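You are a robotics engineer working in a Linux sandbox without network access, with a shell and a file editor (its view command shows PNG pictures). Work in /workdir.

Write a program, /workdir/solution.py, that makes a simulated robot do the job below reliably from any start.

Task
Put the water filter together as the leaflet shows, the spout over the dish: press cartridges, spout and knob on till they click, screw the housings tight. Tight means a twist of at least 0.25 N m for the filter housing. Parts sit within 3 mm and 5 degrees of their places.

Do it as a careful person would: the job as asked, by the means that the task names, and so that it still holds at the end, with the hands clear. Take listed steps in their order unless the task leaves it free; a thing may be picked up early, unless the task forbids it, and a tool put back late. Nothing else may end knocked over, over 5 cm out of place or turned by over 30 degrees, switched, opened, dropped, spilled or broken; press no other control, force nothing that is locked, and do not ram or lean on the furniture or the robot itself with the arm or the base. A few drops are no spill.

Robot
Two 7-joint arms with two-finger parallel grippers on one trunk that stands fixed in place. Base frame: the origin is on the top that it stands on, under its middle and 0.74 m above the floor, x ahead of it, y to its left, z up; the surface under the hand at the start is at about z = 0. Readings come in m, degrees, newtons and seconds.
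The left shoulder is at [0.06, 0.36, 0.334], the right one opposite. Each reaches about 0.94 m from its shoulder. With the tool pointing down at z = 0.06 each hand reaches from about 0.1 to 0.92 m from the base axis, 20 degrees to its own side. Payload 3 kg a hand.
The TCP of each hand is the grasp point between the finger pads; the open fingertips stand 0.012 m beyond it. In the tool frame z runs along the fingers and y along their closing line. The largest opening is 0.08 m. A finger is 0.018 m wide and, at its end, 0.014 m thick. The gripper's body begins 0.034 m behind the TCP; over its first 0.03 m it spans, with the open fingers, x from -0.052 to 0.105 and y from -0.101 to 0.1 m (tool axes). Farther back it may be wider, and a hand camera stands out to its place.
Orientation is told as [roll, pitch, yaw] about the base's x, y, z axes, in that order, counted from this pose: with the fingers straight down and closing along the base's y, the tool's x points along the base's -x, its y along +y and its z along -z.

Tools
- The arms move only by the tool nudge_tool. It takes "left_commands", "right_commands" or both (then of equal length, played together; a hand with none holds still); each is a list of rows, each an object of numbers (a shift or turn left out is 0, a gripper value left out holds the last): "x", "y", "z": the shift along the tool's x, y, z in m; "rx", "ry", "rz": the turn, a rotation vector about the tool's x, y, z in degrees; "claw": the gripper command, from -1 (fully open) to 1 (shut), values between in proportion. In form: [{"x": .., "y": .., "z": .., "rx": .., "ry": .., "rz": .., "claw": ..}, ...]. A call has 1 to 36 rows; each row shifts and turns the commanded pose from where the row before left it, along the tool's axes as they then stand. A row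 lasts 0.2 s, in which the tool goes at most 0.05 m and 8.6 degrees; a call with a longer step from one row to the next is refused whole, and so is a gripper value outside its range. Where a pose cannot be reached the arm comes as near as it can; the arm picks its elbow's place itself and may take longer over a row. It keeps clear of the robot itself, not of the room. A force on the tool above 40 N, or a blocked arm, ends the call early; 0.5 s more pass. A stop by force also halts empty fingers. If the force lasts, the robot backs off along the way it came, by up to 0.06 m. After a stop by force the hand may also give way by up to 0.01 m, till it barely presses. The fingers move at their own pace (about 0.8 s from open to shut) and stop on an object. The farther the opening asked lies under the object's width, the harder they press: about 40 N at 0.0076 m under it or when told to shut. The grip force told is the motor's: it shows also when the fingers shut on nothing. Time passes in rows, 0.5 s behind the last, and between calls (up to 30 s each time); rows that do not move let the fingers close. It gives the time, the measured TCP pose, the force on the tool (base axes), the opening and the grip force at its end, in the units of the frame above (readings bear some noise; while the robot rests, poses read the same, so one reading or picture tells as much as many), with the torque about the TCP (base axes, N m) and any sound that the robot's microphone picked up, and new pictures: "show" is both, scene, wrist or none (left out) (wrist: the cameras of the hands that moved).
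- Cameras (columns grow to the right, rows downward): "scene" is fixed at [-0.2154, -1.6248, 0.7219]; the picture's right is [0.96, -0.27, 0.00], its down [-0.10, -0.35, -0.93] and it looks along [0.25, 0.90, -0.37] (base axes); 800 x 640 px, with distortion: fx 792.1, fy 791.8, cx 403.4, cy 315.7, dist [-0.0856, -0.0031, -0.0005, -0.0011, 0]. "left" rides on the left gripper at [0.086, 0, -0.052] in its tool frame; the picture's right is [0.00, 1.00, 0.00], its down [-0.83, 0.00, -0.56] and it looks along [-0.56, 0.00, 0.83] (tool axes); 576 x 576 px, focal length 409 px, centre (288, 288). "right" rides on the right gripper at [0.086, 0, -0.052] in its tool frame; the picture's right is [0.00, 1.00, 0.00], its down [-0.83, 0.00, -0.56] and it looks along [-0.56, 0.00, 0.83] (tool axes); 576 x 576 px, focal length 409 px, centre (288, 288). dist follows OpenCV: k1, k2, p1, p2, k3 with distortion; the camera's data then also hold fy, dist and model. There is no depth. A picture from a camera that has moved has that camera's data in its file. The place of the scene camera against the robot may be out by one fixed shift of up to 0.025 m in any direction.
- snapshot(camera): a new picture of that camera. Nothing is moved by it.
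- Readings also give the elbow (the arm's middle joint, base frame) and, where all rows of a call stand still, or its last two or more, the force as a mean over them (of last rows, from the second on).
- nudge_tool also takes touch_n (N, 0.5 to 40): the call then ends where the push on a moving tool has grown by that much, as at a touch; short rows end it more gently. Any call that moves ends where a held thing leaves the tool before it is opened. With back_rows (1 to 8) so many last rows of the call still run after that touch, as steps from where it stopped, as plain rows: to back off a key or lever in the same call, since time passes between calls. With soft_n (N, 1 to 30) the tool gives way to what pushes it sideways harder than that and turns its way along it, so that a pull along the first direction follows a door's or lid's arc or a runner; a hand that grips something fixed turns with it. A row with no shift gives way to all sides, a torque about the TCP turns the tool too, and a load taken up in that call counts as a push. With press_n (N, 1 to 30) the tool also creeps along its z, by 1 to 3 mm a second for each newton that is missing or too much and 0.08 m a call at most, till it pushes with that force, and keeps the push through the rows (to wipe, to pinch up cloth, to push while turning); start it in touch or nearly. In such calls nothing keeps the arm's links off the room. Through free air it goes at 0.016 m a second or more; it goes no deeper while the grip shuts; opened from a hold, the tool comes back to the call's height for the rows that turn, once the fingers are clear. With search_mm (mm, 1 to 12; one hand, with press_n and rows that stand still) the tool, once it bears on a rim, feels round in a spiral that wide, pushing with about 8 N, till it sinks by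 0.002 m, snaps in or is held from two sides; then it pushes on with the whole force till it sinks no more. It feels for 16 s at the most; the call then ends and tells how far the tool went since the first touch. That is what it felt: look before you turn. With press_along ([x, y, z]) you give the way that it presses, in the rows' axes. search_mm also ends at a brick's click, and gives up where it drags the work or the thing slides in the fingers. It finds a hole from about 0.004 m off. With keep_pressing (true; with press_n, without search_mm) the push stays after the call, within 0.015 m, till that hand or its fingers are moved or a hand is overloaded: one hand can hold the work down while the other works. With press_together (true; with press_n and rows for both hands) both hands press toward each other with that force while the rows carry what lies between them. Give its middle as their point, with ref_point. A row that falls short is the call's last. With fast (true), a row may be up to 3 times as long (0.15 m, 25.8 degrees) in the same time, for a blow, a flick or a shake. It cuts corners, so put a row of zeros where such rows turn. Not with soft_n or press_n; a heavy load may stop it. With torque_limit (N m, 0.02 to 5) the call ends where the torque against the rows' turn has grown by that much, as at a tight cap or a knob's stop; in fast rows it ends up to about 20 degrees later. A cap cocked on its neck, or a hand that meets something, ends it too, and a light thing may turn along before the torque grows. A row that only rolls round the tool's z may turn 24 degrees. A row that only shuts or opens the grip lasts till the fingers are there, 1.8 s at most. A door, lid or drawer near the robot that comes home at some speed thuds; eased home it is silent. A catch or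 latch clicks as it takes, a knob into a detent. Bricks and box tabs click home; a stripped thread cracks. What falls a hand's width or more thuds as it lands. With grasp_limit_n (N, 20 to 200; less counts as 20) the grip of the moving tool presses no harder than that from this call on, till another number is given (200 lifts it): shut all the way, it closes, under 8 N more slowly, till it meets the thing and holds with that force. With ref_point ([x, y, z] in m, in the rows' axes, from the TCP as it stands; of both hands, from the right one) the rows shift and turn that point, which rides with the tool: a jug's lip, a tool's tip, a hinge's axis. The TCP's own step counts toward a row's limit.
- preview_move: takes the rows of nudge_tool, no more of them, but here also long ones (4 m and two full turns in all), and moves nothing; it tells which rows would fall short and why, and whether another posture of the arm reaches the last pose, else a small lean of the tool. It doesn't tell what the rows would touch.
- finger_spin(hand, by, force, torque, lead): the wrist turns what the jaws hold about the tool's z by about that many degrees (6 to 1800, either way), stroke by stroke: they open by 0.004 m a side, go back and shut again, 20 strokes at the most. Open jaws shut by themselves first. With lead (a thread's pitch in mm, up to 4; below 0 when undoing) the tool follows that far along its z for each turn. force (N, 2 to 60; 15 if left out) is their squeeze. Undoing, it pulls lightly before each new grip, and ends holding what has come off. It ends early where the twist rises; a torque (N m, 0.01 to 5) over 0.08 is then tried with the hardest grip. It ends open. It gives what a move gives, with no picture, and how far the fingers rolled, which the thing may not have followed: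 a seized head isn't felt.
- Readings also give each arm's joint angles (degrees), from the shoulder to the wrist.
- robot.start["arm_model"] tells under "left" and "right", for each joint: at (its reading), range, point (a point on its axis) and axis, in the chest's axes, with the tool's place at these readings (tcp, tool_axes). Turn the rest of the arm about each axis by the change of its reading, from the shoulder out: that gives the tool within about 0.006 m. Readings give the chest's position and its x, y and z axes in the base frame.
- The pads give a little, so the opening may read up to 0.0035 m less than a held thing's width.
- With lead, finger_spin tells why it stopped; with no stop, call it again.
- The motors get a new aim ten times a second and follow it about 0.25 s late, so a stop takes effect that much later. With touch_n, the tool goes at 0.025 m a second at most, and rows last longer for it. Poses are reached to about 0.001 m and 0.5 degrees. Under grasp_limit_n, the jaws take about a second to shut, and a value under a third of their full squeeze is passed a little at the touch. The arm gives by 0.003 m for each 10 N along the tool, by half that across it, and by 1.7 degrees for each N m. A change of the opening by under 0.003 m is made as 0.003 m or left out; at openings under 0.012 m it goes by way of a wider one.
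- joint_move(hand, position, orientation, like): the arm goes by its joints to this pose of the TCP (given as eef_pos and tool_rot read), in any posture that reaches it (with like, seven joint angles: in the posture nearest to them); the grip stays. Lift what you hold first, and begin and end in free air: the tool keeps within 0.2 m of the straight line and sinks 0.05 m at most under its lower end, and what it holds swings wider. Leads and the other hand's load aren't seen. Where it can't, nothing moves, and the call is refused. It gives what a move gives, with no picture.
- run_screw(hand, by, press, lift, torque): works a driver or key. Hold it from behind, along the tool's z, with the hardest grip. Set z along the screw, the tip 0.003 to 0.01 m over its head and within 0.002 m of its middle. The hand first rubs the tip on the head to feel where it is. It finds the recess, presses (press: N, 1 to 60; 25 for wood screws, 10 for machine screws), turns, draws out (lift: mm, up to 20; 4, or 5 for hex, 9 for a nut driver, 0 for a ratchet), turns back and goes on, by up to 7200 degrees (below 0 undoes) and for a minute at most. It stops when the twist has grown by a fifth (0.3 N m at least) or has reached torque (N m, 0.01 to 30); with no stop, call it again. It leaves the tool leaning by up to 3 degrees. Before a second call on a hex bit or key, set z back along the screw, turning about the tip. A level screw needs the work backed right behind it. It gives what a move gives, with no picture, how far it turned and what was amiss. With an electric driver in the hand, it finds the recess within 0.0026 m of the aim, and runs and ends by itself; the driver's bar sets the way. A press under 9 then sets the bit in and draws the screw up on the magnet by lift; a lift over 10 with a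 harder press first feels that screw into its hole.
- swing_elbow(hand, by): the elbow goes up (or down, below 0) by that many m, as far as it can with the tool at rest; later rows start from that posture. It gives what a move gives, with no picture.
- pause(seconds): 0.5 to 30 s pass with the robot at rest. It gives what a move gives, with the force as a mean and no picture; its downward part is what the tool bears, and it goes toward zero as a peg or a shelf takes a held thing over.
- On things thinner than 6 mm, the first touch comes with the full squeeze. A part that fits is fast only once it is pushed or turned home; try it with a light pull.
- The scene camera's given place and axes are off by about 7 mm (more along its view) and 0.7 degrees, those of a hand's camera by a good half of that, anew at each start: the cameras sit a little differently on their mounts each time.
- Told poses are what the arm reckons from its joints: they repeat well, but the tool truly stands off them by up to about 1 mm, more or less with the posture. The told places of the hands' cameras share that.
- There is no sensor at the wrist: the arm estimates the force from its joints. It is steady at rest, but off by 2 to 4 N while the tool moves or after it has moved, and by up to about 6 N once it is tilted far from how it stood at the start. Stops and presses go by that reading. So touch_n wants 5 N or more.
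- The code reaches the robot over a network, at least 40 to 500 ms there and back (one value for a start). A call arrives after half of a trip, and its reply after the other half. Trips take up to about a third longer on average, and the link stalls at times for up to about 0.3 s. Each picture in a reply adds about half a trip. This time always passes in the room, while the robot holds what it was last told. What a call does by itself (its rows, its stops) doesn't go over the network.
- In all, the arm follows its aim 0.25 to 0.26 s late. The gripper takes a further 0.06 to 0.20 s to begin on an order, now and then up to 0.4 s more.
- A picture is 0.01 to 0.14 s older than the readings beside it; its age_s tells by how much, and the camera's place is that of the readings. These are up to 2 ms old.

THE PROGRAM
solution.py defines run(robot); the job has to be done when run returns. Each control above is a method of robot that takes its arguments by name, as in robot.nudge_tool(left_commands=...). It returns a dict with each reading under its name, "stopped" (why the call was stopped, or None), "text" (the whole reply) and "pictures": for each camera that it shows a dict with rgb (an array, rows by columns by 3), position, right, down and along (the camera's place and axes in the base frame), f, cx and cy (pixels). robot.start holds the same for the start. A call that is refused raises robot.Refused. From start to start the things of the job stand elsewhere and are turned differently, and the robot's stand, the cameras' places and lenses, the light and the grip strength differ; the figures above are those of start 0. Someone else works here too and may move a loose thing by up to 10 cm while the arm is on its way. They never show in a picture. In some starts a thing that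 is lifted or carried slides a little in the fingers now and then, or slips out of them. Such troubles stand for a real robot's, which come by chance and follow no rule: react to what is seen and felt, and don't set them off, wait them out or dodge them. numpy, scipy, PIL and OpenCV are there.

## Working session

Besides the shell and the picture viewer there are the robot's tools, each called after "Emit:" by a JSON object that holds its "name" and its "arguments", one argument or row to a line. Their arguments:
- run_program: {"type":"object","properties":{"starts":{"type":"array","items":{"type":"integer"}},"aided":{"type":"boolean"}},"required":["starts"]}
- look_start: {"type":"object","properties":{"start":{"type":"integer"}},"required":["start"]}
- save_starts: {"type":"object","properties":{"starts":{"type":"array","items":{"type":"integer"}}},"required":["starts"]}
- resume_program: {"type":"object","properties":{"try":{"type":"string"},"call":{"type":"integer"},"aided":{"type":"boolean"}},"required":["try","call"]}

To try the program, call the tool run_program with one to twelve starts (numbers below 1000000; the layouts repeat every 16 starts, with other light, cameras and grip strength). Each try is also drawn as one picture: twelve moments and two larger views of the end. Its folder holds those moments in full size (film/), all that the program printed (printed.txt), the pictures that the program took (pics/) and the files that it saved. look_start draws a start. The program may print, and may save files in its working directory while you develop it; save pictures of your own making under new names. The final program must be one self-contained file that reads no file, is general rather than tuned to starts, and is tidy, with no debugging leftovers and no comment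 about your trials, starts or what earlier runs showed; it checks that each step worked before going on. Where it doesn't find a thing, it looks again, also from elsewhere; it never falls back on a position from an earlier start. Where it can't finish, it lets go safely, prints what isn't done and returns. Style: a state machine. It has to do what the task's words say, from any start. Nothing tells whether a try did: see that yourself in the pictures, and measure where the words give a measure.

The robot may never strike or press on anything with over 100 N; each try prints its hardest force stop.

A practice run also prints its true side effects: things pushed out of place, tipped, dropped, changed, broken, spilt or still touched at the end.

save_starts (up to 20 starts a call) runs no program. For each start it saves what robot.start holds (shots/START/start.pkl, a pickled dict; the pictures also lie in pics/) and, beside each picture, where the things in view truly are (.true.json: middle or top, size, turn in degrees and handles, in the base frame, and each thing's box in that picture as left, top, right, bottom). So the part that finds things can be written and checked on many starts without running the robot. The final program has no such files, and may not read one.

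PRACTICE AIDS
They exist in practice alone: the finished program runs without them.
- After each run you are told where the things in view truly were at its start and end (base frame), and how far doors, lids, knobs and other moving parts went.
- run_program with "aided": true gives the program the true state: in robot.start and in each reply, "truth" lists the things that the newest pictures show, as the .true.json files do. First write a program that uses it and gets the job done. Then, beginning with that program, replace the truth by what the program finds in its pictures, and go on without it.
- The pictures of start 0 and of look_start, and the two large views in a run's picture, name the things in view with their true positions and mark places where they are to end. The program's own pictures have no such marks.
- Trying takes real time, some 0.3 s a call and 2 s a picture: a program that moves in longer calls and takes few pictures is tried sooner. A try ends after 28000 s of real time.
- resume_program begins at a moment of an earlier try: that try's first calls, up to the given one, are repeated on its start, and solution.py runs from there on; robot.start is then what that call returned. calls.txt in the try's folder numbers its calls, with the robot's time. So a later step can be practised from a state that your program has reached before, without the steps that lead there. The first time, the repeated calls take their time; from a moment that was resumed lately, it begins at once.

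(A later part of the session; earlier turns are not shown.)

```bash
cd /workdir; cat src/55_world.py; cat dev/rv.py; cat dev/jt.sh dev/st.sh
```

```text
# ---------------------------------------------------------------------------
# What is known of the table.
# ---------------------------------------------------------------------------
# How far a fit may shift (m) and turn (rad) a thing.
NEARLY_FIXED = (0.001, 0.001, 0.001, 0.001, 0.001, 0.003)
ON_ITS_SUPPORT = (0.01, 0.01, 1e-5, 1e-4, 1e-4, 0.3)
ANY_WAY = (0.01, 0.01, 0.008, 0.2, 0.2, 0.3)
IN_HAND = (0.004, 0.002, 0.004, 0.02, 0.1, 0.02)
ON_A_SEAT = (0.003, 0.003, 0.006, 0.03, 0.03, 0.1)


@dataclass(eq=False)
class Seat:
    """A part's place on the base.

    The part is lowered from hover above the height where it is let go, and has
    passed every rim that it could stick on once it is less than entered above it.
    """
    step: int
    shape: Shape
    place: tuple
    hover: float
    entered: float
    let_go: float = 0.0


def seats(cartridges):
    """The seats in the leaflet's order, given the cartridge for each neck."""
    return ([Seat(1, RING, (*neck, DECK), 0.03, 0.002, 0.0195) for neck in NECKS]
            + [Seat(2, shape, (*neck, DECK), 0.04, 0.0145) for shape, neck in zip(cartridges, NECKS)]
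            + [Seat(3, HOUSING, (*neck, 0.038), 0.095, 0.0115) for neck in NECKS]
            + [Seat(4, DISH, (*RECESS, 0.022), 0.045, 0.004), Seat(5, SPOUT, (*SPOUT_POST, DECK), 0.04, 0.012),
               Seat(6, KNOB, (*KNOB_POST, DECK), 0.035, 0.008)])


def upright(pose):
    return pose[2, 2] > 0.8


def respun(pose):
    """A round part's pose, turned about its axis so that its -x points up as far as it can."""
    return pose if abs(pose[2, 2]) > 0.95 else pose @ spin(2, math.atan2(-pose[2, 1], -pose[2, 0]))


def laid_flat(shape, pose):
    """The nearest pose in which a part rests on the bare table."""
    lies = [lie for lie, _ in shape.lies]
    if shape is not SPOUT:
        pose, lies = respun(pose), lies + [shape.flipped]
    lie = max(lies, key=lambda lie: lie[2, :3] @ pose[2, :3])
    change = pose @ invert(lie)
    flat = spin(2, math.atan2(change[1, 0] - change[0, 1], change[0, 0] + change[1, 1])) @ lie
    return moved(flat, (carry(pose, shape.middle[None]) - carry(flat, shape.middle[None]))[0] * [1, 1, 0])


class Thing:
    """Its pose is None while it isn't known where it is; seat is set once it is fitted."""

    def __init__(self, shape):
        self.shape, self.seat, self.set_aside = shape, None, 0
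        self.put(None)

    def put(self, pose):
        self.pose = pose
        self.solids = [] if pose is None else [solid.placed(pose) for solid in self.shape.solids]

    @property
    def middle(self):
        return carry(self.pose, self.shape.middle[None])[0]


def colours_at(view, points):
    return np.stack([sample(view.balanced[..., i], view.project(points)) for i in range(3)], -1)


def surface(view, shape, pose, solids, heights):
    """The colours on the flank of a round part at these heights, or None where they aren't in view."""
    eye = carry(invert(pose), origin(view.pose)[None])[0]
    z, angle = grid(heights, math.atan2(eye[1], eye[0]) + np.radians(np.arange(-45, 46, 1.5)))
    points = carry(pose, np.stack([shape.radius * np.cos(angle), shape.radius * np.sin(angle), z], -1))
    if np.hypot(*eye[:2]) < 0.55 * length(eye - shape.middle) or not view.shows(points, solids).all():
        return None
    return np.log(colours_at(view, points) + 10).reshape(len(heights), -1, 3).mean(0)


def band_evidence(view, shape, pose, solids):
    """Above zero where the wide band, which marks the open end, is at the foot."""
    zone = np.arange(0.011, 0.015 if shape is HOUSING else 0.0175, 0.001)
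    strips = [surface(view, shape, pose, solids, heights)
              for heights in (zone, zone + 0.012, shape.height - zone, shape.height - zone - 0.012)]
    if any(strip is None for strip in strips):
        return 0.0
    if shape is HOUSING:
        foot, head = ((a - b).mean(0) @ shape.mix for a, b in (strips[:2], strips[2:]))
        return float(np.clip((foot - head) / 0.1, -1, 1))
    ribs = [strip.mean(1) - cv2.GaussianBlur(strip.mean(1), (1, 0), 0, sigmaY=4).ravel() for strip in strips]
    foot, head = (((a - b) ** 2).mean() for a, b in (ribs[:2], ribs[2:]))
    return float((foot - head) / (foot + head + 2e-5))


def face_evidence(view, shape, pose, solids):
    """Above zero where the end in view is as it should be: slots in a dish's head, a hole in the others' foot."""
    eye = carry(invert(pose), origin(view.pose)[None])[0]
    head = eye[2] > 0
    x, y, z = grid(np.linspace(-0.8, 0.8, 17), np.linspace(-0.8, 0.8, 17), [shape.height * head])
    x, y, z = (column[np.hypot(x, y) < 0.81] for column in (x, y, z))
    points, out = carry(pose, np.stack([x * shape.radius, y * shape.radius, z], -1)), np.hypot(x, y)
    if unit(eye - z[0] * UP)[2] * (1 if head else -1) < 0.5 or not view.shows(points, solids).all():
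        return 0.0
    colours = np.log(colours_at(view, points) + 10)
    if shape is HOUSING:
        smooth = np.stack([x ** 0, x, y, x * x, x * y, y * y], -1)
        uneven = np.abs(colours - smooth @ np.linalg.lstsq(smooth, colours, rcond=None)[0])
        marked = (np.median(uneven.mean(1)) - 0.025) / 0.015
    elif shape is DISH:
        marked = colours[out < 0.66].mean(1).std() / 0.06 - 1
    else:
        marked = (colours[(out > 0.5) & (out < 0.7)].mean() - colours[out < 0.21].mean()) / 0.1 - 1
    return float(np.clip(marked, -1, 1)) * (1 if head == (shape is DISH) else -1)


def match_grille(view, pose, pixel=0.0005):
    """How well the slots of a dish near this pose show in the picture, and their shift and turn in its frame."""
    if unit(carry(invert(pose), origin(view.pose)[None])[0] - DISH.height * UP)[2] < 0.35:
        return 0.0, None, None
    steps = pixel * np.arange(-76, 77)
    y, x, z = grid(steps, steps, [DISH.height])
    pixels = view.project(carry(pose, np.stack([x, y, z], -1)))
    face = np.log(sample(view.channel(GREY), pixels) + 10).reshape(len(steps), -1)
    face = cv2.GaussianBlur(face, (0, 0), 5) - face
    found = []
    for heading in range(0, 180, 4):
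        pattern = np.zeros((83, 83), np.float32)
        cv2.fillPoly(pattern, [np.round(16 * (carry(turn(2, heading), slot)[:, :2] / pixel + 41)).astype(np.int32)
                               for slot in GRILLE.slots], 1, shift=4)
        pattern = cv2.GaussianBlur(pattern, (0, 0), 1) - cv2.GaussianBlur(pattern, (0, 0), 5)
        _, score, _, (column, row) = cv2.minMaxLoc(cv2.matchTemplate(face, pattern, cv2.TM_CCOEFF_NORMED))
        found.append((score, shift(steps[column + 41], steps[row + 41]), turn(2, heading)))
    return max(found, key=lambda entry: entry[0])


def locate(shape, pose, views, solids, freedom, frame=None, search=0.006):
    """Like fit, but a dish is also fitted by its slots where they show."""
    found = [fit(shape, pose, views, solids, freedom, frame, search)]
    for view in views[:3] if shape is DISH else ():
        score, offset, heading = match_grille(view, pose)
        if score > 0.5:
            slotted, support = fit(GRILLE, pose @ offset @ heading, views, solids, freedom, frame, 0.0015)
            found.append((slotted @ invert(heading), support))
            break
    return max(found, key=lambda entry: entry[1] - 0.15 * (entry is found[0]))


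class World:
    def __init__(self):
        self.base, self.leaflet, self.rest = Thing(BASE), Thing(LEAFLET), Thing(REST)
        self.parts = [Thing(shape) for shape in [RING] * 3 + [HOUSING] * 3 + [KNOB] + CARTRIDGES + [DISH, SPOUT]]
        self.things = [self.base, self.leaflet, self.rest] + self.parts
        self.seats = seats(CARTRIDGES)

    def solids(self, *without):
        return TRUNK + [solid for thing in self.things if thing not in without for solid in thing.solids]

    def bounds(self):
        """The table, the wall behind it, and the work places to either side, whose things aren't looked at."""
        if self.base.pose is None:
            return [TABLE]
        x, y, _ = self.base.middle
        return [TABLE, box((x + 0.37, 2), (-2, 2), (0, 2)),
                box((-0.1, 1), (y + 0.68, 2), (0, 0.3)), box((-0.1, 1), (-2, y - 0.68), (0, 0.3))]

    def loose(self):
        return [part for part in self.parts if part.seat is None and part.pose is not None]

    def open_seats(self):
        return [seat for seat in self.seats if all(part.seat is not seat for part in self.parts)]

    def seats_for(self, part):
        """The open seats that take the part, the nearest first."""
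        return sorted((seat for seat in self.open_seats() if seat.shape is part.shape),
                      key=lambda seat: length(origin(self.seat_pose(seat)) - part.middle))

    def seat_pose(self, seat):
        return self.base.pose @ shift(*seat.place)

    def stuck_on(self, part):
        """The open seat that the part rests on without being fitted, or None. A ring must be round its neck."""
        if part.shape is RING and carry(part.pose, circle(0, 0, 0, RING.radius))[:, 2].max() > NECK_TOP - 0.0015:
            return None
        seat = self.seats_for(part)[0]
        off_centre = length((origin(self.seat_pose(seat)) - origin(part.pose))[:2])
        return seat if upright(part.pose) and off_centre < 0.006 else None

    def due(self):
        """The loose parts of the first step that isn't finished."""
        step = self.open_seats()[0].step
        return [part for part in self.loose() if self.seats_for(part)[0].step == step]

    def ghosts(self, part):
        """The solids of all parts that may be fitted before this one, at their seats."""
        last = self.seats_for(part)[0].step if part else self.seats[-1].step
        return [solid.placed(self.seat_pose(seat)) for seat in self.open_seats()
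                if seat.step <= last and not (part and self.seats_for(part) == [seat]) for solid in seat.shape.solids]

    def fit(self, thing, pose, views, freedom=ON_ITS_SUPPORT, search=0.006):
        """Fits the thing to the nearest views that show it. Returns the pose and the share borne out."""
        others = self.solids(thing)
        corners = carry(pose, np.vstack([solid.corners for solid in thing.shape.solids]))
        worth = [view.shows(corners, []).mean() / length(origin(view.pose) - corners.mean(0)) for view in views]
        best = [views[i] for i in np.argsort(worth)[::-1][:6] if worth[i] > 0]
        return locate(thing.shape, pose, best, others, freedom, search=search)

    def overlap(self, part, pose):
        """How deep the part would stand in other things."""
        return -clearance(self.solids(part) + [TABLE], carry_balls(pose, part.shape.balls)).min()

    def refit(self, thing, pose, views):
        """Fits the thing on its support or on the bare table; where it fits poorly, also from places round about."""
        found = [self.fit(thing, pose, views)]
        if thing in self.parts:
            flat = laid_flat(thing.shape, pose)
            if np.abs(flat - pose)[2, 2:].sum() > 0.001 and self.overlap(thing, flat) < 0.004:
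                found.append(self.fit(thing, flat, views))
        starts = list(moved(pose, circle(0, 0, 0, 0.006, 6))) if found[0][1] < 0.6 else []
        if found[0][1] < 0.85 and abs(pose[2, 2]) < 0.3 and thing.shape in CARTRIDGES + [HOUSING]:
            starts += [pose @ shift(z=along) for along in (-0.018, -0.009, 0.009, 0.018)]
            if thing.shape is HOUSING:
                starts += [pose @ shift(z=along) @ HOUSING.flipped for along in (-0.008, 0, 0.008)]
        found += [self.fit(thing, start, views, search=0.004) for start in starts]
        return max(found, key=lambda entry: entry[1] + 0.05 * (entry is found[0]))

    def settle(self, thing, pose, views):
        """Fits the thing flat on its support; where it can't lie so, or hardly looks so, also raised and leaning."""
        flat, support = self.refit(thing, pose, views)
        room = thing not in self.parts or self.overlap(thing, flat) < 0.004
        if room and (support > (0.8 if thing.shape is RING else 0.5) or thing not in self.parts):
            return flat, support
        starts = [moved(flat, rise * UP) for rise in (0, 0.006)]
        if thing.shape is RING:
            starts += [moved(turn(2, heading) @ RING.leaning(25), origin(pose)) for heading in range(0, 360, 45)]
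            starts.append(moved(pose, (NECK_TOP - DECK) * UP))
        free, better = max((self.fit(thing, start, views, ANY_WAY) for start in starts), key=lambda found: found[1])
        sunk = max(0, -clearance([TABLE], carry_balls(free, thing.shape.balls)).min())
        return (moved(free, sunk * UP), better) if better > support + (0.15 if room else 0) else (flat, support)

    def sits(self, part, views):
        """Whether the pictures show a fitted part on its seat."""
        pose, support = self.fit(part, part.pose, views, ON_A_SEAT)
        return support > 0.3 and not differ(pose, part.pose, 0.003, 4.5)

    def orient(self, part, views):
        """Turns the model of a round part end for end where the pictures show it so. Returns the evidence."""
        if part.shape in (RING, SPOUT):
            return 1.0
        tests = [band_evidence] * (part.shape.height > 0.05) + [face_evidence]
        others = self.solids(part)
        votes = [(test(view, part.shape, part.pose, others), length(origin(view.pose) - part.middle))
                 for view in views for test in tests]
        evidence = sum(vote * (0.4 / distance) ** 2 for vote, distance in votes)
        if evidence < -0.2:
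            part.put(self.fit(part, part.pose @ part.shape.flipped, views)[0])
        return evidence

    def find_base(self, views):
        """Finds the base, and with it how the cameras sit."""
        guesses = Search(views, TRUNK, (0.15, -0.45), (0.7, 0.45), 0.005).guesses(BASE, shift(), BASE.lies[0][1], 1)
        pose, support = calibrate(views, guesses[0][1], TRUNK)
        self.base.put(pose if support > 0.3 else None)

    def read_labels(self, views):
        """Gives each neck the cartridge that has its label's colour."""
        colours = []
        for x, y in LABELS:
            spots = grid(x + np.array([-0.004, 0.004]), y + np.linspace(-0.018, 0.018, 5), [DECK])
            points = carry(self.base.pose, np.stack(spots, -1))
            colours.append(np.median(np.vstack(
                [colours_at(view, points[view.shows(points, self.solids(self.base))]) for view in views]), 0))
        order = max(itertools.permutations(CARTRIDGES), key=lambda shapes: sum(
            colour @ shape.mix for colour, shape in zip(colours, shapes)))
        self.seats = seats(order)

    def search(self, views):
        """Looks for the things whose place isn't known: on their seats, on the table and on the base."""
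        for thing in self.things[1:]:
            if thing.pose is None and thing in self.parts and thing.shape is not RING:
                self.look_on_seats(thing, views)
            for height in (0, DECK) if thing in self.parts else (0,):
                if thing.pose is None:
                    self.look_for(thing, views, height)
                    if thing.pose is not None and thing in self.parts:
                        self.orient(thing, views)

    def look_on_seats(self, part, views):
        """Finds a part that has fallen onto a seat. A dish that lies flat in its recess is fitted by that."""
        free = [seat for seat in self.open_seats() if seat.shape is part.shape]
        starts = [self.seat_pose(seat) @ shift(z=0.6 * seat.entered) @ turn(2, heading)
                  for seat in free for heading in (range(0, 360, 15) if part.shape is SPOUT else [0])]
        pose, support = max((self.fit(part, start, views, ON_A_SEAT) for start in starts), key=lambda found: found[1])
        if support > (0.7 if part.shape is DISH else 0.55):
            part.put(pose)
            if part.shape is DISH and self.orient(part, views) > 0:
                part.seat = None if differ(pose, self.seat_pose(free[0]), 0.003, 4) else free[0]

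    def look_for(self, thing, views, height):
        low, high = ((-0.08, -0.2), (0.08, 0.2)) if height else ((-0.45, -0.5), (0.36, 0.62))
        hiding = self.solids(self.base) if height else self.solids()
        if thing.shape is SPOUT:
            hiding = [solid for solid in hiding if solid.high[2] > 0.012]
        search = Search(views, hiding, origin(self.base.pose)[:2] + low, origin(self.base.pose)[:2] + high)
        guesses = [guess for lie, headings in thing.shape.lies
                   for guess in search.guesses(thing.shape, shift(z=height) @ lie, headings, 3)
                   if thing not in self.parts or self.overlap(thing, guess[1]) < 0.014]
        guesses.sort(key=lambda guess: -guess[0])
        found = []
        for score, pose in guesses[:4]:
            if score > max(0.3, guesses[0][0] - 0.2):
                pose, support = self.settle(thing, pose, views)
                found.append((score + support / 2, support, pose))
        if found:
            _, support, pose = max(found, key=lambda entry: entry[0])
            if support > 0.35:
                thing.put(pose)
import sys; sys.path.insert(0,'/workdir/dev')
from lib import *
import pickle
def rundir(r): return sorted(glob.glob(f'/workdir/runs/{r}*'),key=len)[0]
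def getview(r,n):
    d=pickle.load(open(rundir(r)+'/view%03d.pkl'%n,'rb')); p=dict(d['pic']); p['rgb']=cv2.imdecode(p['rgb'],cv2.IMREAD_COLOR)
    c=Camera(); c.error=d['error']; c.calibrated=True; v=View(p,c,d['tool'],d['width']); v.d=d
    W=World()
    for t,P,k in zip(W.things,d['things'],d['seats']): t.put(P); t.seat=None if k is None else W.seats[k]
    part=None if d['part'] is None else W.things[d['part']]
    if d['hold'] is not None: part.put(d['tool']@invert(d['hold']))
    return v,W,part
def getplanner(r,n):
    v,W,part=getview(r,n)
    class R: start=pickle.load(open(rundir(r)+'/start.pkl','rb'))
    arms=[Arm(R,h) for h in('left','right')]
    for a,(p,q) in zip(arms,v.d['arms']): a.pose,a.posture=p,q
    return v,W,part,arms,Planner(W,arms)
def dots(v,shape,pose,solids,im,col=(0,255,255)):
    for q in visible_outline(v,shape,pose,solids)[1]: cv2.circle(im,tuple(np.round(q*16).astype(int)),12,col,-1,cv2.LINE_AA,4)
if __name__=='__main__':
    ims=[]
    for a in sys.argv[2:]:
        r,n=a.split(':') if ':' in a else (sys.argv[1],a); v,W,part=getview(r,int(n)); im=v.rgb[...,::-1].copy()
        if part is not None and part.pose is not None: dots(v,part.shape,part.pose,W.solids(part),im)
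        im=cv2.flip(im,-1) if 0 else im; cv2.putText(im,n+' '+v.d['state'],(5,20),0,0.7,(0,0,255),2); ims.append(im)
    tile(ims,3 if len(ims)!=4 else 2)
cd /workdir; (OMP_NUM_THREADS=1 python3 dev/jit.py "list($1)[0::2]" > /tmp/j1.txt 2>&1 & OMP_NUM_THREADS=1 python3 dev/jit.py "list($1)[1::2]" > /tmp/j2.txt 2>&1; wait)
cat /tmp/j1.txt /tmp/j2.txt | awk '/STUCK|NO|Error/ || $4>27 {printf "%s L%s %s %s ", $1,$2,$3,$4; for(i=5;i<NF;i++) if ($i ~ /push|STUCK|NO|sp>/) printf "%s ",$i; print $NF}'; cat /tmp/j1.txt /tmp/j2.txt | wc -l
cd /workdir; (OMP_NUM_THREADS=1 python3 dev/stress.py "list($1)[0::2]" & OMP_NUM_THREADS=1 python3 dev/stress.py "list($1)[1::2]"; wait); python3 dev/sres.py
```

```bash
cd /workdir; cat src/60_arm.py src/62_routes.py src/30_solids.py
```

```text
# ---------------------------------------------------------------------------
# One arm: its body, its readings and its moves.
# ---------------------------------------------------------------------------
class Halt(Exception):
    """A move didn't go as planned; the text tells how."""


PALM = np.vstack([
    balls_at((-0.012, 0.012), np.linspace(-0.095, 0.095, 11), -0.042, 0.011),
    balls_at(0, np.linspace(-0.08, 0.08, 5), -0.075, 0.031), balls_at(0, (-0.065, 0.065), -0.128, 0.034),
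    [(-0.04, 0, -0.064, 0.022), (0.094, 0, -0.064, 0.026), (0.06, 0, -0.08, 0.015)],
    balls_at(0, 0, (-0.13, -0.17, -0.21, -0.25), 0.05)])
FINGER_BALLS = np.vstack([
    balls_at((-0.008, 0.008), (0.001, 0.013), 0.011, 0.001), balls_at((-0.004, 0.004), (0.005, 0.009), 0.006, 0.005),
    [(0, 0.007, -0.003, 0.009), (0, 0.01, -0.014, 0.01), (0, 0.014, -0.026, 0.013)]])
# The right arm's links; the left arm is its mirror image.
LINK_BALLS = {
    2: np.array([(0, 0, -0.1, 0.065), (0.0825, 0.055, 0, 0.065), (0.0825, -0.055, 0, 0.065)]),
    3: np.array([(-0.0825, 0.09, 0, 0.065)]),
    4: np.array([(0, 0, -0.23, 0.065), (0, 0.05, -0.16, 0.05), (0, 0.08, -0.08, 0.04), (0, 0.07, 0, 0.055)]),
    5: np.array([(0, 0, 0, 0.058), (0.05, 0.01, 0, 0.055)])}
# How far these points of the hand stay from the middle of an arm's column.
BODY_GUARD = np.vstack([balls_at(0, (-0.055, 0, 0.055), -0.055, 0.157), balls_at(0, 0, (-0.14, -0.2), 0.16),
                        balls_at(0.086, 0, -0.052, 0.118)])


def near_body(tools):
    """Whether the hand is nearer to an arm's column than the robot allows."""
    points = carry(tools, BODY_GUARD[:, :3])
    return ((length(from_column(points)) < BODY_GUARD[:, 3]) & (points[..., 2] < 0.45)).any(-1)


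def hand_balls(width):
    finger = FINGER_BALLS + [0, width / 2, 0, 0]
    return np.vstack([finger, finger * [1, -1, 1, 1], PALM])


def tips_height(tools, width):
    balls = carry_balls(tools, hand_balls(width)[:-len(PALM)])
    return (balls[..., 2] - balls[..., 3]).min(-1)


class Arm:
    def __init__(self, robot, hand):
        self.robot, self.hand, self.side = robot, hand, 1 if hand == "left" else -1
        self.chain = Chain(robot.start["arm_model"][hand], np.array(robot.start["chest position"]))
        self.camera, self.clicked, self.stuck = Camera(), False, False
        self.park = shift(0.25, 0.72 * self.side, 0.46) @ turn(2, 50 * self.side) @ TOOL_DOWN
        self.read(robot.start)

    def read(self, reply):
        rotation = Rotation.from_euler("xyz", reply[f"{self.hand}_tool_rot"], degrees=True).as_matrix()
        self.pose = make_pose(reply[f"{self.hand}_eef_pos"], rotation) @ TOOL_DOWN
        self.posture = self.chain.posture(np.array(reply[f"{self.hand}_joint angles"]))
        self.width = reply[f"{self.hand}_width"]
        heard = reply.get("text", "").partition("heard:")[2].partition("\n")[0]
        if "snap" in heard or "pop" in heard:
            self.clicked = heard.rfind("snap") > heard.rfind("pop")
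        return reply

    @property
    def parked(self):
        return length(origin(self.pose) - origin(self.park)) < 0.05

    def easiest(self, pose):
        postures = self.chain.solve(pose)
        return postures[self.chain.strain(postures).argmin()]

    def link_balls(self, postures):
        frames = self.chain.frames(postures)
        return np.concatenate([carry_balls(frames[..., i, :, :], balls * [1, 1 if i % 2 else -self.side, 1, 1])
                               for i, balls in LINK_BALLS.items()], -2)

    def rows(self, poses):
        steps = invert(np.concatenate([self.pose[None], poses[:-1]])) @ poses
        numbers = np.hstack([origin(steps), np.degrees(turn_between(np.eye(4), steps))])
        return [dict(zip(("x", "y", "z", "rx", "ry", "rz"), row)) for row in numbers.tolist()]

    def nudge(self, rows, **options):
        return self.read(self.robot.nudge_tool(**{f"{self.hand}_commands": rows}, **options))

    def in_reach(self, poses, *onward):
        """Asks the robot whether the arm can follow the poses without meeting its own body."""
        marks = np.unique(np.linspace(0, len(poses) - 1, 24).round().astype(int))
        reply = self.robot.preview_move(**{f"{self.hand}_commands": self.rows(np.array([*poses[marks], *onward]))})
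        return "every row is in reach" in reply["text"]

    def travel(self, poses, exactly=True):
        rows = self.rows(np.concatenate([line(self.pose, poses[0], 0.048, 8.4), poses[1:]])) + [{}, {}]
        for first in range(0, len(rows), 36):
            reply = self.nudge(rows[first:first + 36])
            if reply["stopped"]:
                raise Halt(reply["stopped"])
        if exactly and differ(self.pose, poses[-1], 0.012, 3.5):
            raise Halt("the arm fell short")

    def go(self, pose, step=0.03):
        self.travel(line(self.pose, pose, step))

    def rise(self, height):
        self.go(moved(self.pose, height * UP))

    def follow(self, route, *onward):
        """Takes the route, after making sure that the arm can go on to the poses behind it."""
        for leg in route.legs:
            last = leg is route.legs[-1]
            if last and route.hop is not None:
                stages = math.ceil(np.abs(route.hop - self.posture).max())
                for posture in np.linspace(self.posture, route.hop, stages + 1)[1:]:
                    self.hop(posture)
            if not self.in_reach(leg, *onward * last):
                raise Halt("the way is out of reach")
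            self.travel(leg)

    def hop(self, posture):
        """Changes to another posture, high above the table."""
        pose = self.chain.tool(posture)
        angles = Rotation.from_matrix((pose @ TOOL_DOWN)[:3, :3]).as_euler("xyz", degrees=True)
        reply = self.robot.joint_move(hand=self.hand, position=origin(pose).tolist(), orientation=angles.tolist(),
                                      like=self.chain.readings(posture).tolist())
        if self.read(reply)["stopped"]:
            raise Halt(reply["stopped"])

    def feel(self, pose, step=0.01, force=7):
        """Moves to the pose or until the hand meets something. Returns how far it fell short."""
        step = max(step, length(origin(pose) - origin(self.pose)) / 30)
        self.nudge(self.rows(line(self.pose, pose, step)), touch_n=force)
        return float(length(origin(pose) - origin(self.pose)))

    def press(self, force, **options):
        """Presses straight down, then takes most of the strain off the arm again."""
        self.nudge([{}] * 8, press_n=force, press_along=(-UP @ self.pose[:3, :3]).tolist(), **options)
        if not options:
            self.nudge(self.rows(moved(self.pose, 0.0002 * force * UP)[None]))

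    def twist(self, degrees, torque):
        """Turns a housing along its thread. Returns whether it stopped at that torque."""
        lead = math.copysign(3, degrees)
        reply = self.robot.finger_spin(hand=self.hand, by=degrees, force=15, torque=torque, lead=lead)
        return "rose to the torque" in self.read(reply)["text"]

    def grip(self, width, seconds=0.2):
        """Opens or shuts the fingers, and waits so long."""
        self.nudge([{"claw": float(np.clip(1 - width / 0.04, -1, 1))}] + [{}] * round(seconds / 0.2))

    def holds(self, width):
        return self.width > 0.002 and abs(self.width - width) < 0.0045

    def look(self):
        picture = self.robot.snapshot(camera=self.hand)["pictures"][self.hand]
        return View(picture, self.camera, self.pose, self.width)
# ---------------------------------------------------------------------------
# Routes: up, round the shoulder and down again, as low as is safe.
# ---------------------------------------------------------------------------
LEVELS = (0.0, 0.16, 0.24, 0.33, 0.43)
APPROACH, RETREAT = 0.06, 0.05


@dataclass
class Route:
    """Legs are rows of poses. A posture between two legs is taken by a move of the joints."""
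    legs: list
    posture: np.ndarray
    cost: float
    hop: np.ndarray = None


def backed(tool, distance):
    return tool @ shift(z=-distance)


def raised(pose, level):
    return moved(pose, np.maximum(0.0, level - pose[..., 2, 3:]) * UP)


def in_the_open(pose, level):
    """The pose raised to the level, and drawn away from a shoulder that it is near and from the trunk."""
    wrist = (origin(pose) - 0.1 * pose[..., :3, 2]) * [1, 1, 0]
    away = from_column(wrist)
    aside = np.maximum(0.0, 0.3 - length(away))[..., None] * unit(unit(away) + [0.5, 0, 0])
    forward = np.maximum(0.0, 0.18 - length(wrist + aside))[..., None] * [1, 0, 0]
    return moved(raised(pose, level), aside + 2 * forward)


def heading_and_lean(pose):
    rotation = Rotation.from_matrix((pose @ TOOL_DOWN)[:3, :3])
    heading = 2 * math.atan2(*rotation.as_quat()[2:])
    return heading, (Rotation.from_rotvec(-heading * UP) * rotation).as_rotvec()


def arc(start, end, centre, swing, count):
    """Poses that go round the centre while the tool's heading changes by the swing."""
    share = np.linspace(0, 1, count + 1)[1:]
    first, last = (complex(*(origin(pose) - centre)[:2]) for pose in (start, end))
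    radius, angle = abs(first) + share * (abs(last) - abs(first)), np.angle(first) + share * np.angle(last / first)
    (heading, lean), (_, last_lean) = heading_and_lean(start), heading_and_lean(end)
    leans = Rotation.from_rotvec(lean + share[:, None] * (last_lean - lean)).as_matrix()
    places = shift(centre[0] + radius * np.cos(angle), centre[1] + radius * np.sin(angle),
                   start[2, 3] + share * (end[2, 3] - start[2, 3]))
    return places @ spin(2, heading + share * swing) @ make_pose(np.zeros((count, 3)), leans) @ TOOL_DOWN


def straight(start, end, count):
    return moved(start, np.linspace(0, 1, count + 1)[1:, None] * (origin(end) - origin(start)))


def detours(pose):
    """The shifts that a way from this pose may begin with: none, or out from under the shoulders."""
    if pose[0, 3] > 0.3 or pose[2, 3] > 0.25:
        return [np.zeros(3)]
    ahead = unit([0.4, 0, 0] - origin(pose) * [1, 1, 0])
    return [distance * ahead + rise * UP for distance, rise in ((0, 0), (0.08, 0.015), (0.15, 0.03), (0.1, 0.12))]


def way_up(pose, level, detour):
    """Eleven poses from this one up into the open."""
    corner = moved(pose, detour)
    return np.concatenate([[pose], straight(pose, corner, 3), straight(corner, in_the_open(corner, level), 7)])


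def thinned(poses):
    """As few of the poses behind the first as the longest rows allow."""
    kept = [poses[0]]
    for before, pose, following in zip(poses, poses[1:], poses[2:]):
        bends = length(unit(origin(following) - origin(pose)) - unit(origin(pose) - origin(before))) > 0.3
        if bends or differ(kept[-1], following, 0.046, 8):
            kept.append(pose)
    return polyline(kept + [poses[-1]], 0.047, 8.2)


def follow_clear(arm, posture, paths, balls, solids, margins, wanted=-1.0):
    """Follows each path from the posture.

    Returns the postures and a cost: infinite where the arm leaves its range or comes
    nearer to the solids than the margins, else growing as it comes nearer than is wanted.
    """
    postures = arm.chain.follow(np.broadcast_to(posture, paths.shape[:-3] + (7,)), paths)
    slack = arm.chain.slack(postures).min(-1)
    good = (slack > min(3.0, arm.chain.slack(np.asarray(posture)).min() - 1)) & (postures[..., 3].max(-1) < -0.5)
    good &= ~near_body(paths[:, 2:]).any(-1)
    costs = np.full(len(paths), np.inf)
    if good.any():
        gaps = clearance(solids, carry_balls(paths[good], balls)).min(-1)
        link_gaps = clearance(solids, arm.link_balls(postures[good])).min(-1)
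        clear = (gaps > margins) & (link_gaps > np.minimum(link_gaps[:, :1] - 0.005, 0))
        costs[good] = np.where(clear, 60 * np.maximum(wanted - np.minimum(gaps, link_gaps), 0), np.inf).sum(-1)
    return postures, costs


def find_route(arm, start, posture, entry, end, balls, solids):
    """A way from the start to the entry from which the arm can go on straight to the end, or None."""
    shortest = wrap(heading_and_lean(entry)[0] - heading_and_lean(start)[0])
    first_gap = clearance(solids, carry_balls(start, balls)).min()
    levels = [level for level in LEVELS if level == 0 or level > min(start[2, 3], entry[2, 3])]
    onward = np.concatenate([straight(entry, end, 3), straight(end, backed(end, RETREAT), 2)])
    sidesteps = list(itertools.product(detours(start), detours(entry)))
    swings = shortest, shortest - math.copysign(2 * np.pi, shortest)
    for group, swing in itertools.product(filter(None, (sidesteps[:1], sidesteps[1:])), swings):
        choices = [(level, *pair) for level in levels for pair in group]
        count = 3 + math.ceil(max(abs(swing) / 0.12, length(origin(entry) - origin(start)) / 0.025,
                                  length(turn_between(start, entry)) / 0.1))
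        ends = [(way_up(start, level, out), way_up(entry, level, back)) for level, out, back in choices]
        paths = np.array([[*up[1:], *arc(up[-1], down[-1], arm.chain.shoulder, swing, count), *down[-2::-1], *onward]
                          for up, down in ends])
        margins = np.repeat([min(first_gap, 0) - 0.002, 0.002, 0, -1], [10, count, 10, 5])
        wanted = np.repeat([-1, 0.02, -1], [10, count, 15])
        postures, costs = follow_clear(arm, posture, paths, balls, solids, margins, wanted)
        costs += arm.chain.strain(postures[:, -5:]).max(1) + 0.15 * abs(swing)
        costs += [2 * (level + length(out) + length(back)) for level, out, back in choices]
        best = costs.argmin()
        if np.isfinite(costs[best]):
            return Route([thinned(np.concatenate([[start], paths[best, :-5]]))], postures[best, -3], costs[best])
    return None


def find_hop(arm, start, posture, entry, end, balls, solids):
    """A way that takes the best posture for the end high above the table, or None."""
    first_gap = clearance(solids, carry_balls(start, balls)).min()
    ups = np.stack([way_up(start, level, detour) for level in LEVELS[:2:-1] for detour in detours(start)])
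    rises, blocked = follow_clear(arm, posture, ups[:, 1:], balls, solids, min(first_gap, 0) - 0.002)
    if blocked.all():
        return None
    up, risen = ups[blocked.argmin()], rises[blocked.argmin(), -1]
    postures = arm.chain.solve(end)
    clear = clearance(solids, arm.link_balls(np.nan_to_num(postures))).min(-1) > 0
    strains = np.where(clear, arm.chain.strain(postures), np.inf)
    best = np.argsort(strains)[:min(12, np.isfinite(strains).sum())]
    for detour in detours(entry) if len(best) else ():
        down = way_up(entry, LEVELS[-1], detour)
        back = np.concatenate([[end, backed(end, RETREAT), end], straight(end, entry, 3), down[1:]])
        margins = np.repeat([-1, 0], [6, 10])
        tops, blocked = follow_clear(arm, postures[best], np.stack([back] * len(best)), balls, solids, margins)
        for i in np.flatnonzero(blocked == 0):
            swing = np.linspace(risen, tops[i, -1], 24)
            tools = arm.chain.tool(swing)
            gaps = clearance(solids, np.concatenate([carry_balls(tools, balls), arm.link_balls(swing)[:, 4:]], 1))
            if gaps.min() > 0.025 and not near_body(tools).any():
                return Route([thinned(up), thinned(down[::-1])], postures[best[i]], strains[best[i]] + 2, tops[i, -1])
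    return None
# ---------------------------------------------------------------------------
# Convex solids: what the hands keep clear of and what hides things in pictures.
# ---------------------------------------------------------------------------
class Solid:
    def __init__(self, corners, planes=None):
        self.corners = np.asarray(corners, float)
        if planes is None:
            planes = np.unique(ConvexHull(self.corners).equations.round(7), axis=0)
        self.planes = planes
        self.low, self.high = self.corners.min(0), self.corners.max(0)

    def placed(self, pose):
        return Solid(carry(pose, self.corners), self.planes @ invert(pose))

    def distance(self, points):
        """Never more than the true distance; below zero inside."""
        return (points @ self.planes[:, :3].T + self.planes[:, 3]).max(-1)

    def hides(self, eye, points, slack=0.003):
        rays = points - eye
        rate = rays @ self.planes[:, :3].T
        crossing = -(self.planes[:, :3] @ eye + self.planes[:, 3]) / np.where(np.abs(rate) < 1e-12, 1e-12, rate)
        enters = np.where(rate < 0, crossing, 0).max(1)
        leaves = np.where(rate >= 0, crossing, np.inf).min(1)
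        return (enters < leaves) & (enters < 1 - slack / length(rays))


def circle(x, y, z, radius, count=24):
    angle = np.arange(count) * 2 * np.pi / count
    return np.stack([x + radius * np.cos(angle), y + radius * np.sin(angle), np.full(count, float(z))], -1)


def box(xs, ys, zs):
    return Solid(list(itertools.product(xs, ys, zs)))


def post(x, y, bottom, top, radius, sides=16):
    return Solid(np.vstack([circle(x, y, z, radius, sides) for z in (bottom, top)]))


def rod(start, end, radius):
    along = unit(np.subtract(end, start))
    across = unit(np.cross(along, [0.1, 1.0, 0.0]))
    section = circle(0, 0, 0, radius, 8) @ np.array([across, np.cross(along, across), along])
    return Solid(np.vstack([section + start, section + end]))


def clearance(solids, balls, limit=0.03):
    """The gap between the solids and each ball (x, y, z, radius), as far as it is under the limit."""
    flat = balls.reshape(-1, 4)
    gaps = np.full(len(flat), limit)
    lows, highs = (flat[:, :3] - flat[:, 3:] - limit).T.copy(), (flat[:, :3] + flat[:, 3:] + limit).T.copy()
    least, most = np.nanmin(lows, 1, initial=np.inf), np.nanmax(highs, 1, initial=-np.inf)
    for solid in solids:
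        if (least > solid.high).any() or (most < solid.low).any():
            continue
        near = np.flatnonzero((lows[2] < solid.high[2]) & (lows[1] < solid.high[1]) & (highs[1] > solid.low[1]))
        near = near[(lows[0, near] < solid.high[0]) & (highs[0, near] > solid.low[0])]
        gaps[near] = np.minimum(gaps[near], solid.distance(flat[near, :3]) - flat[near, 3])
    return gaps.reshape(balls.shape[:-1])


def balls_at(xs, ys, zs, radius):
    return np.stack(grid(np.atleast_1d(xs), np.atleast_1d(ys), np.atleast_1d(zs), [radius]), -1)


def carry_balls(pose, balls):
    centres = carry(pose, balls[:, :3])
    return np.concatenate([centres, np.broadcast_to(balls[:, 3:], centres.shape[:-1] + (1,))], -1)


FINGER = np.array([(x, y, z) for x in (-0.009, 0.009)
                   for y, z in ((0, 0.012), (0.014, 0.012), (0.015, -0.004), (0.027, -0.034), (0, -0.034))])


def fingers(width):
    """Both fingers as solids in the tool frame."""
    return [Solid((FINGER + [0, width / 2, 0]) * [1, side, 1]) for side in (1, -1)]


def arm_column(x, y):
    """The part of an arm that stays in place, from its foot to its shoulder."""
    return [box((x - 0.16, x + 0.01), (y - 0.1, y + 0.1), (0, 0.015)), post(x, y, 0, 0.14, 0.075),
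            box((x - 0.15, x), (y - 0.08, y + 0.08), (0, 0.1)), post(x, y, 0.14, 0.22, 0.062),
            post(x, y, 0.22, 0.40, 0.1), rod((x, y, 0.32), (x + 0.04, 0.65 * y, 0.32), 0.075)]


def from_column(points):
    """The level way from the nearer arm's column to the points."""
    return points * [1, 1, 0] - [COLUMN_X, 0, 0] - np.copysign([0, COLUMN_Y, 0], points)


COLUMN_X, COLUMN_Y = 0.06, 0.36
TABLE = box((-1, 2), (-2, 2), (-1, 0))
TRUNK = [post(0, 0, 0, 0.04, 0.054), box((-0.11, 0.035), (-0.035, 0.035), (0.03, 0.125)),
         rod((-0.02, 0, 0.1), (-0.18, 0, 0.8), 0.04), *arm_column(COLUMN_X, COLUMN_Y), *arm_column(COLUMN_X, -COLUMN_Y)]
```

```bash
cd /workdir; cat dev/plansim.py dev/jit.py dev/why.py; ls runs | tail -30; df -h /workdir | tail -1
```

```text
import sys; sys.path.insert(0,'/workdir/dev')
from lib import *
import time,pickle
class R: pass
def load(s):
    shots,start,truth=survey(s); r=R(); r.start=start
    arms=[Arm(r,h) for h in('left','right')]
    for a in arms:
        a.pose=a.park; Q=a.chain.solve(a.park); a.posture=Q[a.chain.strain(Q).argmin()]
    W=World()
    for th,p in zip(W.things,pickle.load(open(f'/workdir/dev/world{s}.pkl','rb'))): th.put(p)
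    t=[t for t in truth if 'dish' in t['name']][0]
    W.parts[-2].put(shift(*t['centre'][:2]))
    return W,arms,Planner(W,arms)
def dump(s,W,arms):
    pickle.dump(([(t.pose,None if t.seat is None else W.seats.index(t.seat),t.set_aside) for t in W.things],[(a.pose,a.posture) for a in arms]),open(f'/tmp/stuck{s}.pkl','wb'))
def stuck(s):
    W,arms,P=load(s); T,A=pickle.load(open(f'/tmp/stuck{s}.pkl','rb'))
    for t,(p,k,n) in zip(W.things,T): t.put(p); t.seat=None if k is None else W.seats[k]; t.set_aside=n
    for a,(p,q) in zip(arms,A): a.pose,a.posture=p,q
    return W,arms,P
def top(W,extra=(),sc=700):
    im=np.full((int(0.9*sc),int(1.3*sc),3),255,np.uint8)
    px=lambda P: np.round(np.stack([(0.65-P[:,1])*sc,(0.8-P[:,0])*sc],-1)).astype(np.int32)
    for s in TRUNK: cv2.polylines(im,[cv2.convexHull(px(s.corners))],True,(150,150,150),1)
    col={'red':(0,0,255),'green':(0,160,0),'blue':(255,0,0),'white':(0,160,200),'black':(0,0,0),'busy':(128,0,128),'wood':(0,100,150)}
    for t in W.things:
        for s in t.solids: cv2.polylines(im,[cv2.convexHull(px(s.corners))],True,col[t.shape.cue],1,cv2.LINE_AA)
        if t in W.parts and t.pose is not None: cv2.circle(im,tuple(px(origin(t.pose)[None])[0]),2,(0,0,255),-1)
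    for B in extra:
        for b,q in zip(B,px(B)): cv2.circle(im,tuple(q),max(1,int(b[3]*sc)),(0,140,255),1,cv2.LINE_AA)
    return im
def sim(s,verbose=False,given=None,until=None):
    W,arms,P=given or load(s); log=[]; t0=time.time(); worst=0
    def settle(a,posture,frm,to): a.posture=a.chain.follow(posture,line(frm,to,0.02))[-1]; a.pose=to
    while W.open_seats() and len(log)<(12 if until else 45) and not (until and until.seat):
        t=time.time(); plan=P.next_plan(); worst=max(worst,time.time()-t)
        if not plan: log.append('STUCK '+','.join(p.shape.name for p in W.due())); dump(s,W,arms); break
        a=plan.arm; part=plan.part; tag=a.hand[0].upper()+part.shape.name[:2]
        for o in arms:
            if o is not a and length(origin(o.pose)-origin(o.park))>0.05:
                rt=P.way_home(o)
                if rt is None: log.append('NOPARK'); dump(s+100,W,arms); Q=o.chain.solve(o.park); o.posture=Q[o.chain.strain(Q).argmin()]
                else: o.posture=rt.posture
                o.pose=o.park
        if plan.route.hop is not None: tag+='^'
        if isinstance(plan,Push):
            part.put(slid(part,plan.offset-(0.016 if part.shape is SPOUT else 0.006)*unit(plan.offset))); part.set_aside+=1
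            settle(a,plan.route.posture,plan.tool,moved(plan.tool,plan.offset+APPROACH*UP)); log.append(tag+'>push%.0f'%(length(plan.offset)*1000)); continue
        pick=plan.tool; settle(a,plan.route.posture,pick,moved(pick,APPROACH*UP))
        sol=P.solids(part); hold=plan.grip.tool
        found=P.carry_route(a,part,hold,plan.grip,plan.target,P.placings(a,part,hold,plan.grip,plan.target,sol),sol)
        if not found: log.append(tag+' NOCARRY'); break
        place,rt=found
        if rt.hop is not None: tag+='~'
        settle(a,rt.posture,place@hold,backed(place@hold,0.05))
        was=upright(part.pose)
        if plan.target.seat: part.seat=plan.target.seat; part.put(W.seat_pose(part.seat)); tag+='!'
        else:
            part.put(place)
            if upright(place) and not was: tag+='|'
            else: tag+='>aside'; part.set_aside+=1
        if verbose: print(tag,'grip',origin(hold).round(3),'tilt',round(math.degrees(math.acos(-hold[2,2]))),'cost %.1f'%plan.grip.cost,'open %.3f'%plan.opening,'to',origin(place).round(2),'route %.1f %.1f'%(plan.route.cost,rt.cost),'top %.2f'%max(l[:,2,3].max() for l in rt.legs),'q',np.degrees(a.posture).round())
        log.append(tag)
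    if until: return log
    print(s-16,'%.0fs/%.0f'%(time.time()-t0,worst),len(log),' '.join(log),flush=True)
    return W,arms,P
if __name__=='__main__':
    v='-v' in sys.argv
    for s in [int(x) for x in sys.argv[1:] if x!='-v']: sim(s+16,v)
def st(s,key):
    W,arms,P=load(s); T,A=pickle.load(open(f'/tmp/stuck{key}.pkl','rb'))
    for t,(p,k,n) in zip(W.things,T): t.put(p); t.seat=None if k is None else W.seats[k]; t.set_aside=n
    for a,(p,q) in zip(arms,A): a.pose,a.posture=p,q
    return W,arms,P
# jit.py "seeds" : whole layouts with perception-size jitter
import sys; sys.path.insert(0,'/workdir/dev')
from plansim import *
def case(seed):
    rng=np.random.default_rng(seed); s=16+seed%16; W,arms,P=load(s)
    for t in W.things[1:]:
        c=t.middle*[1,1,0]; t.put(shift(*(c+np.r_[rng.normal(0,0.0015,2),0]))@turn(2,rng.normal(0,1.2 if t in W.parts else 0.4))@shift(*-c)@t.pose)
        if t.shape in [RING,KNOB,DISH] and upright(t.pose): t.put(t.pose@turn(2,rng.uniform(0,360)))
    return s,W,arms,P
if __name__=='__main__':
    for seed in eval(sys.argv[1]):
        s,W,arms,P=case(seed); print(seed,end=' '); sim(s,given=(W,arms,P))
        if W.open_seats(): dump(1000+seed,W,arms)
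import sys; sys.path.insert(0,'/workdir/dev')
from plansim import *
def why(P,part,target,without=()):
    sol=P.solids(part,*without); grips=[g for g in GRIPS[part.shape] if g.fits or not target.seat]
    pk=P.picks(part,grips,sol)
    if not pk: print('  no picks'); return
    for a in P.arms:
        c=arm_costs(a,pk[1],pk[3],sol,250); out=[]
        for i in sorted(set(pk[0][np.isfinite(c)])):
            g=grips[i]; pl=P.placings(a,part,g.tool,g,target,sol); cc=np.where(pk[0]==i,c,np.inf); k=cc.argmin()
            rt=P.route(a,moved(pk[1][k],APPROACH*UP),pk[1][k],hand_balls(pk[2][k]),sol+part.solids) if np.isfinite(pl).any() else 0
            out.append('%.0f/%d f%.1f p%.1f %s'%(g.tool[2,3]*1000,round(math.degrees(math.acos(-g.tool[2,2]))),cc[k],pl.min(),'' if rt==0 else 'R' if rt else 'noR'))
        print('  ',a.hand,len(pk[0]),' | '.join(out[:10]))
if __name__=='__main__':
    ims=[]
    for s in sys.argv[1:]:
        W,arms,P=stuck(int(s)+16); ims.append(top(W,sc=600))
        for part in W.due():
            print(s,part.shape.name,part.middle.round(3),part.pose[:3,2].round(2),'overlap %.4f'%W.overlap(part,part.pose))
            T=P.at_seat(W.seats_for(part)[0]) if upright(part.pose) else P.on_table(part,[(UPRIGHT,0)],0.065,P.solids(part))
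            why(P,part,T)
    tile(ims,2)
030_start36
030_start41
031_start14
031_start36
031_start38
031_start41
032_start48
032_start49
032_start50
032_start51
032_start53
032_start55
032_start56
032_start58
032_start59
032_start60
032_start61
032_start63
033_start52
033_start54
033_start55
033_start57
033_start62
033_start64
033_start66
033_start68
033_start69
033_start71
033_start72
033_start74
/dev/vda        252G  7.6G   74G  10% /
```

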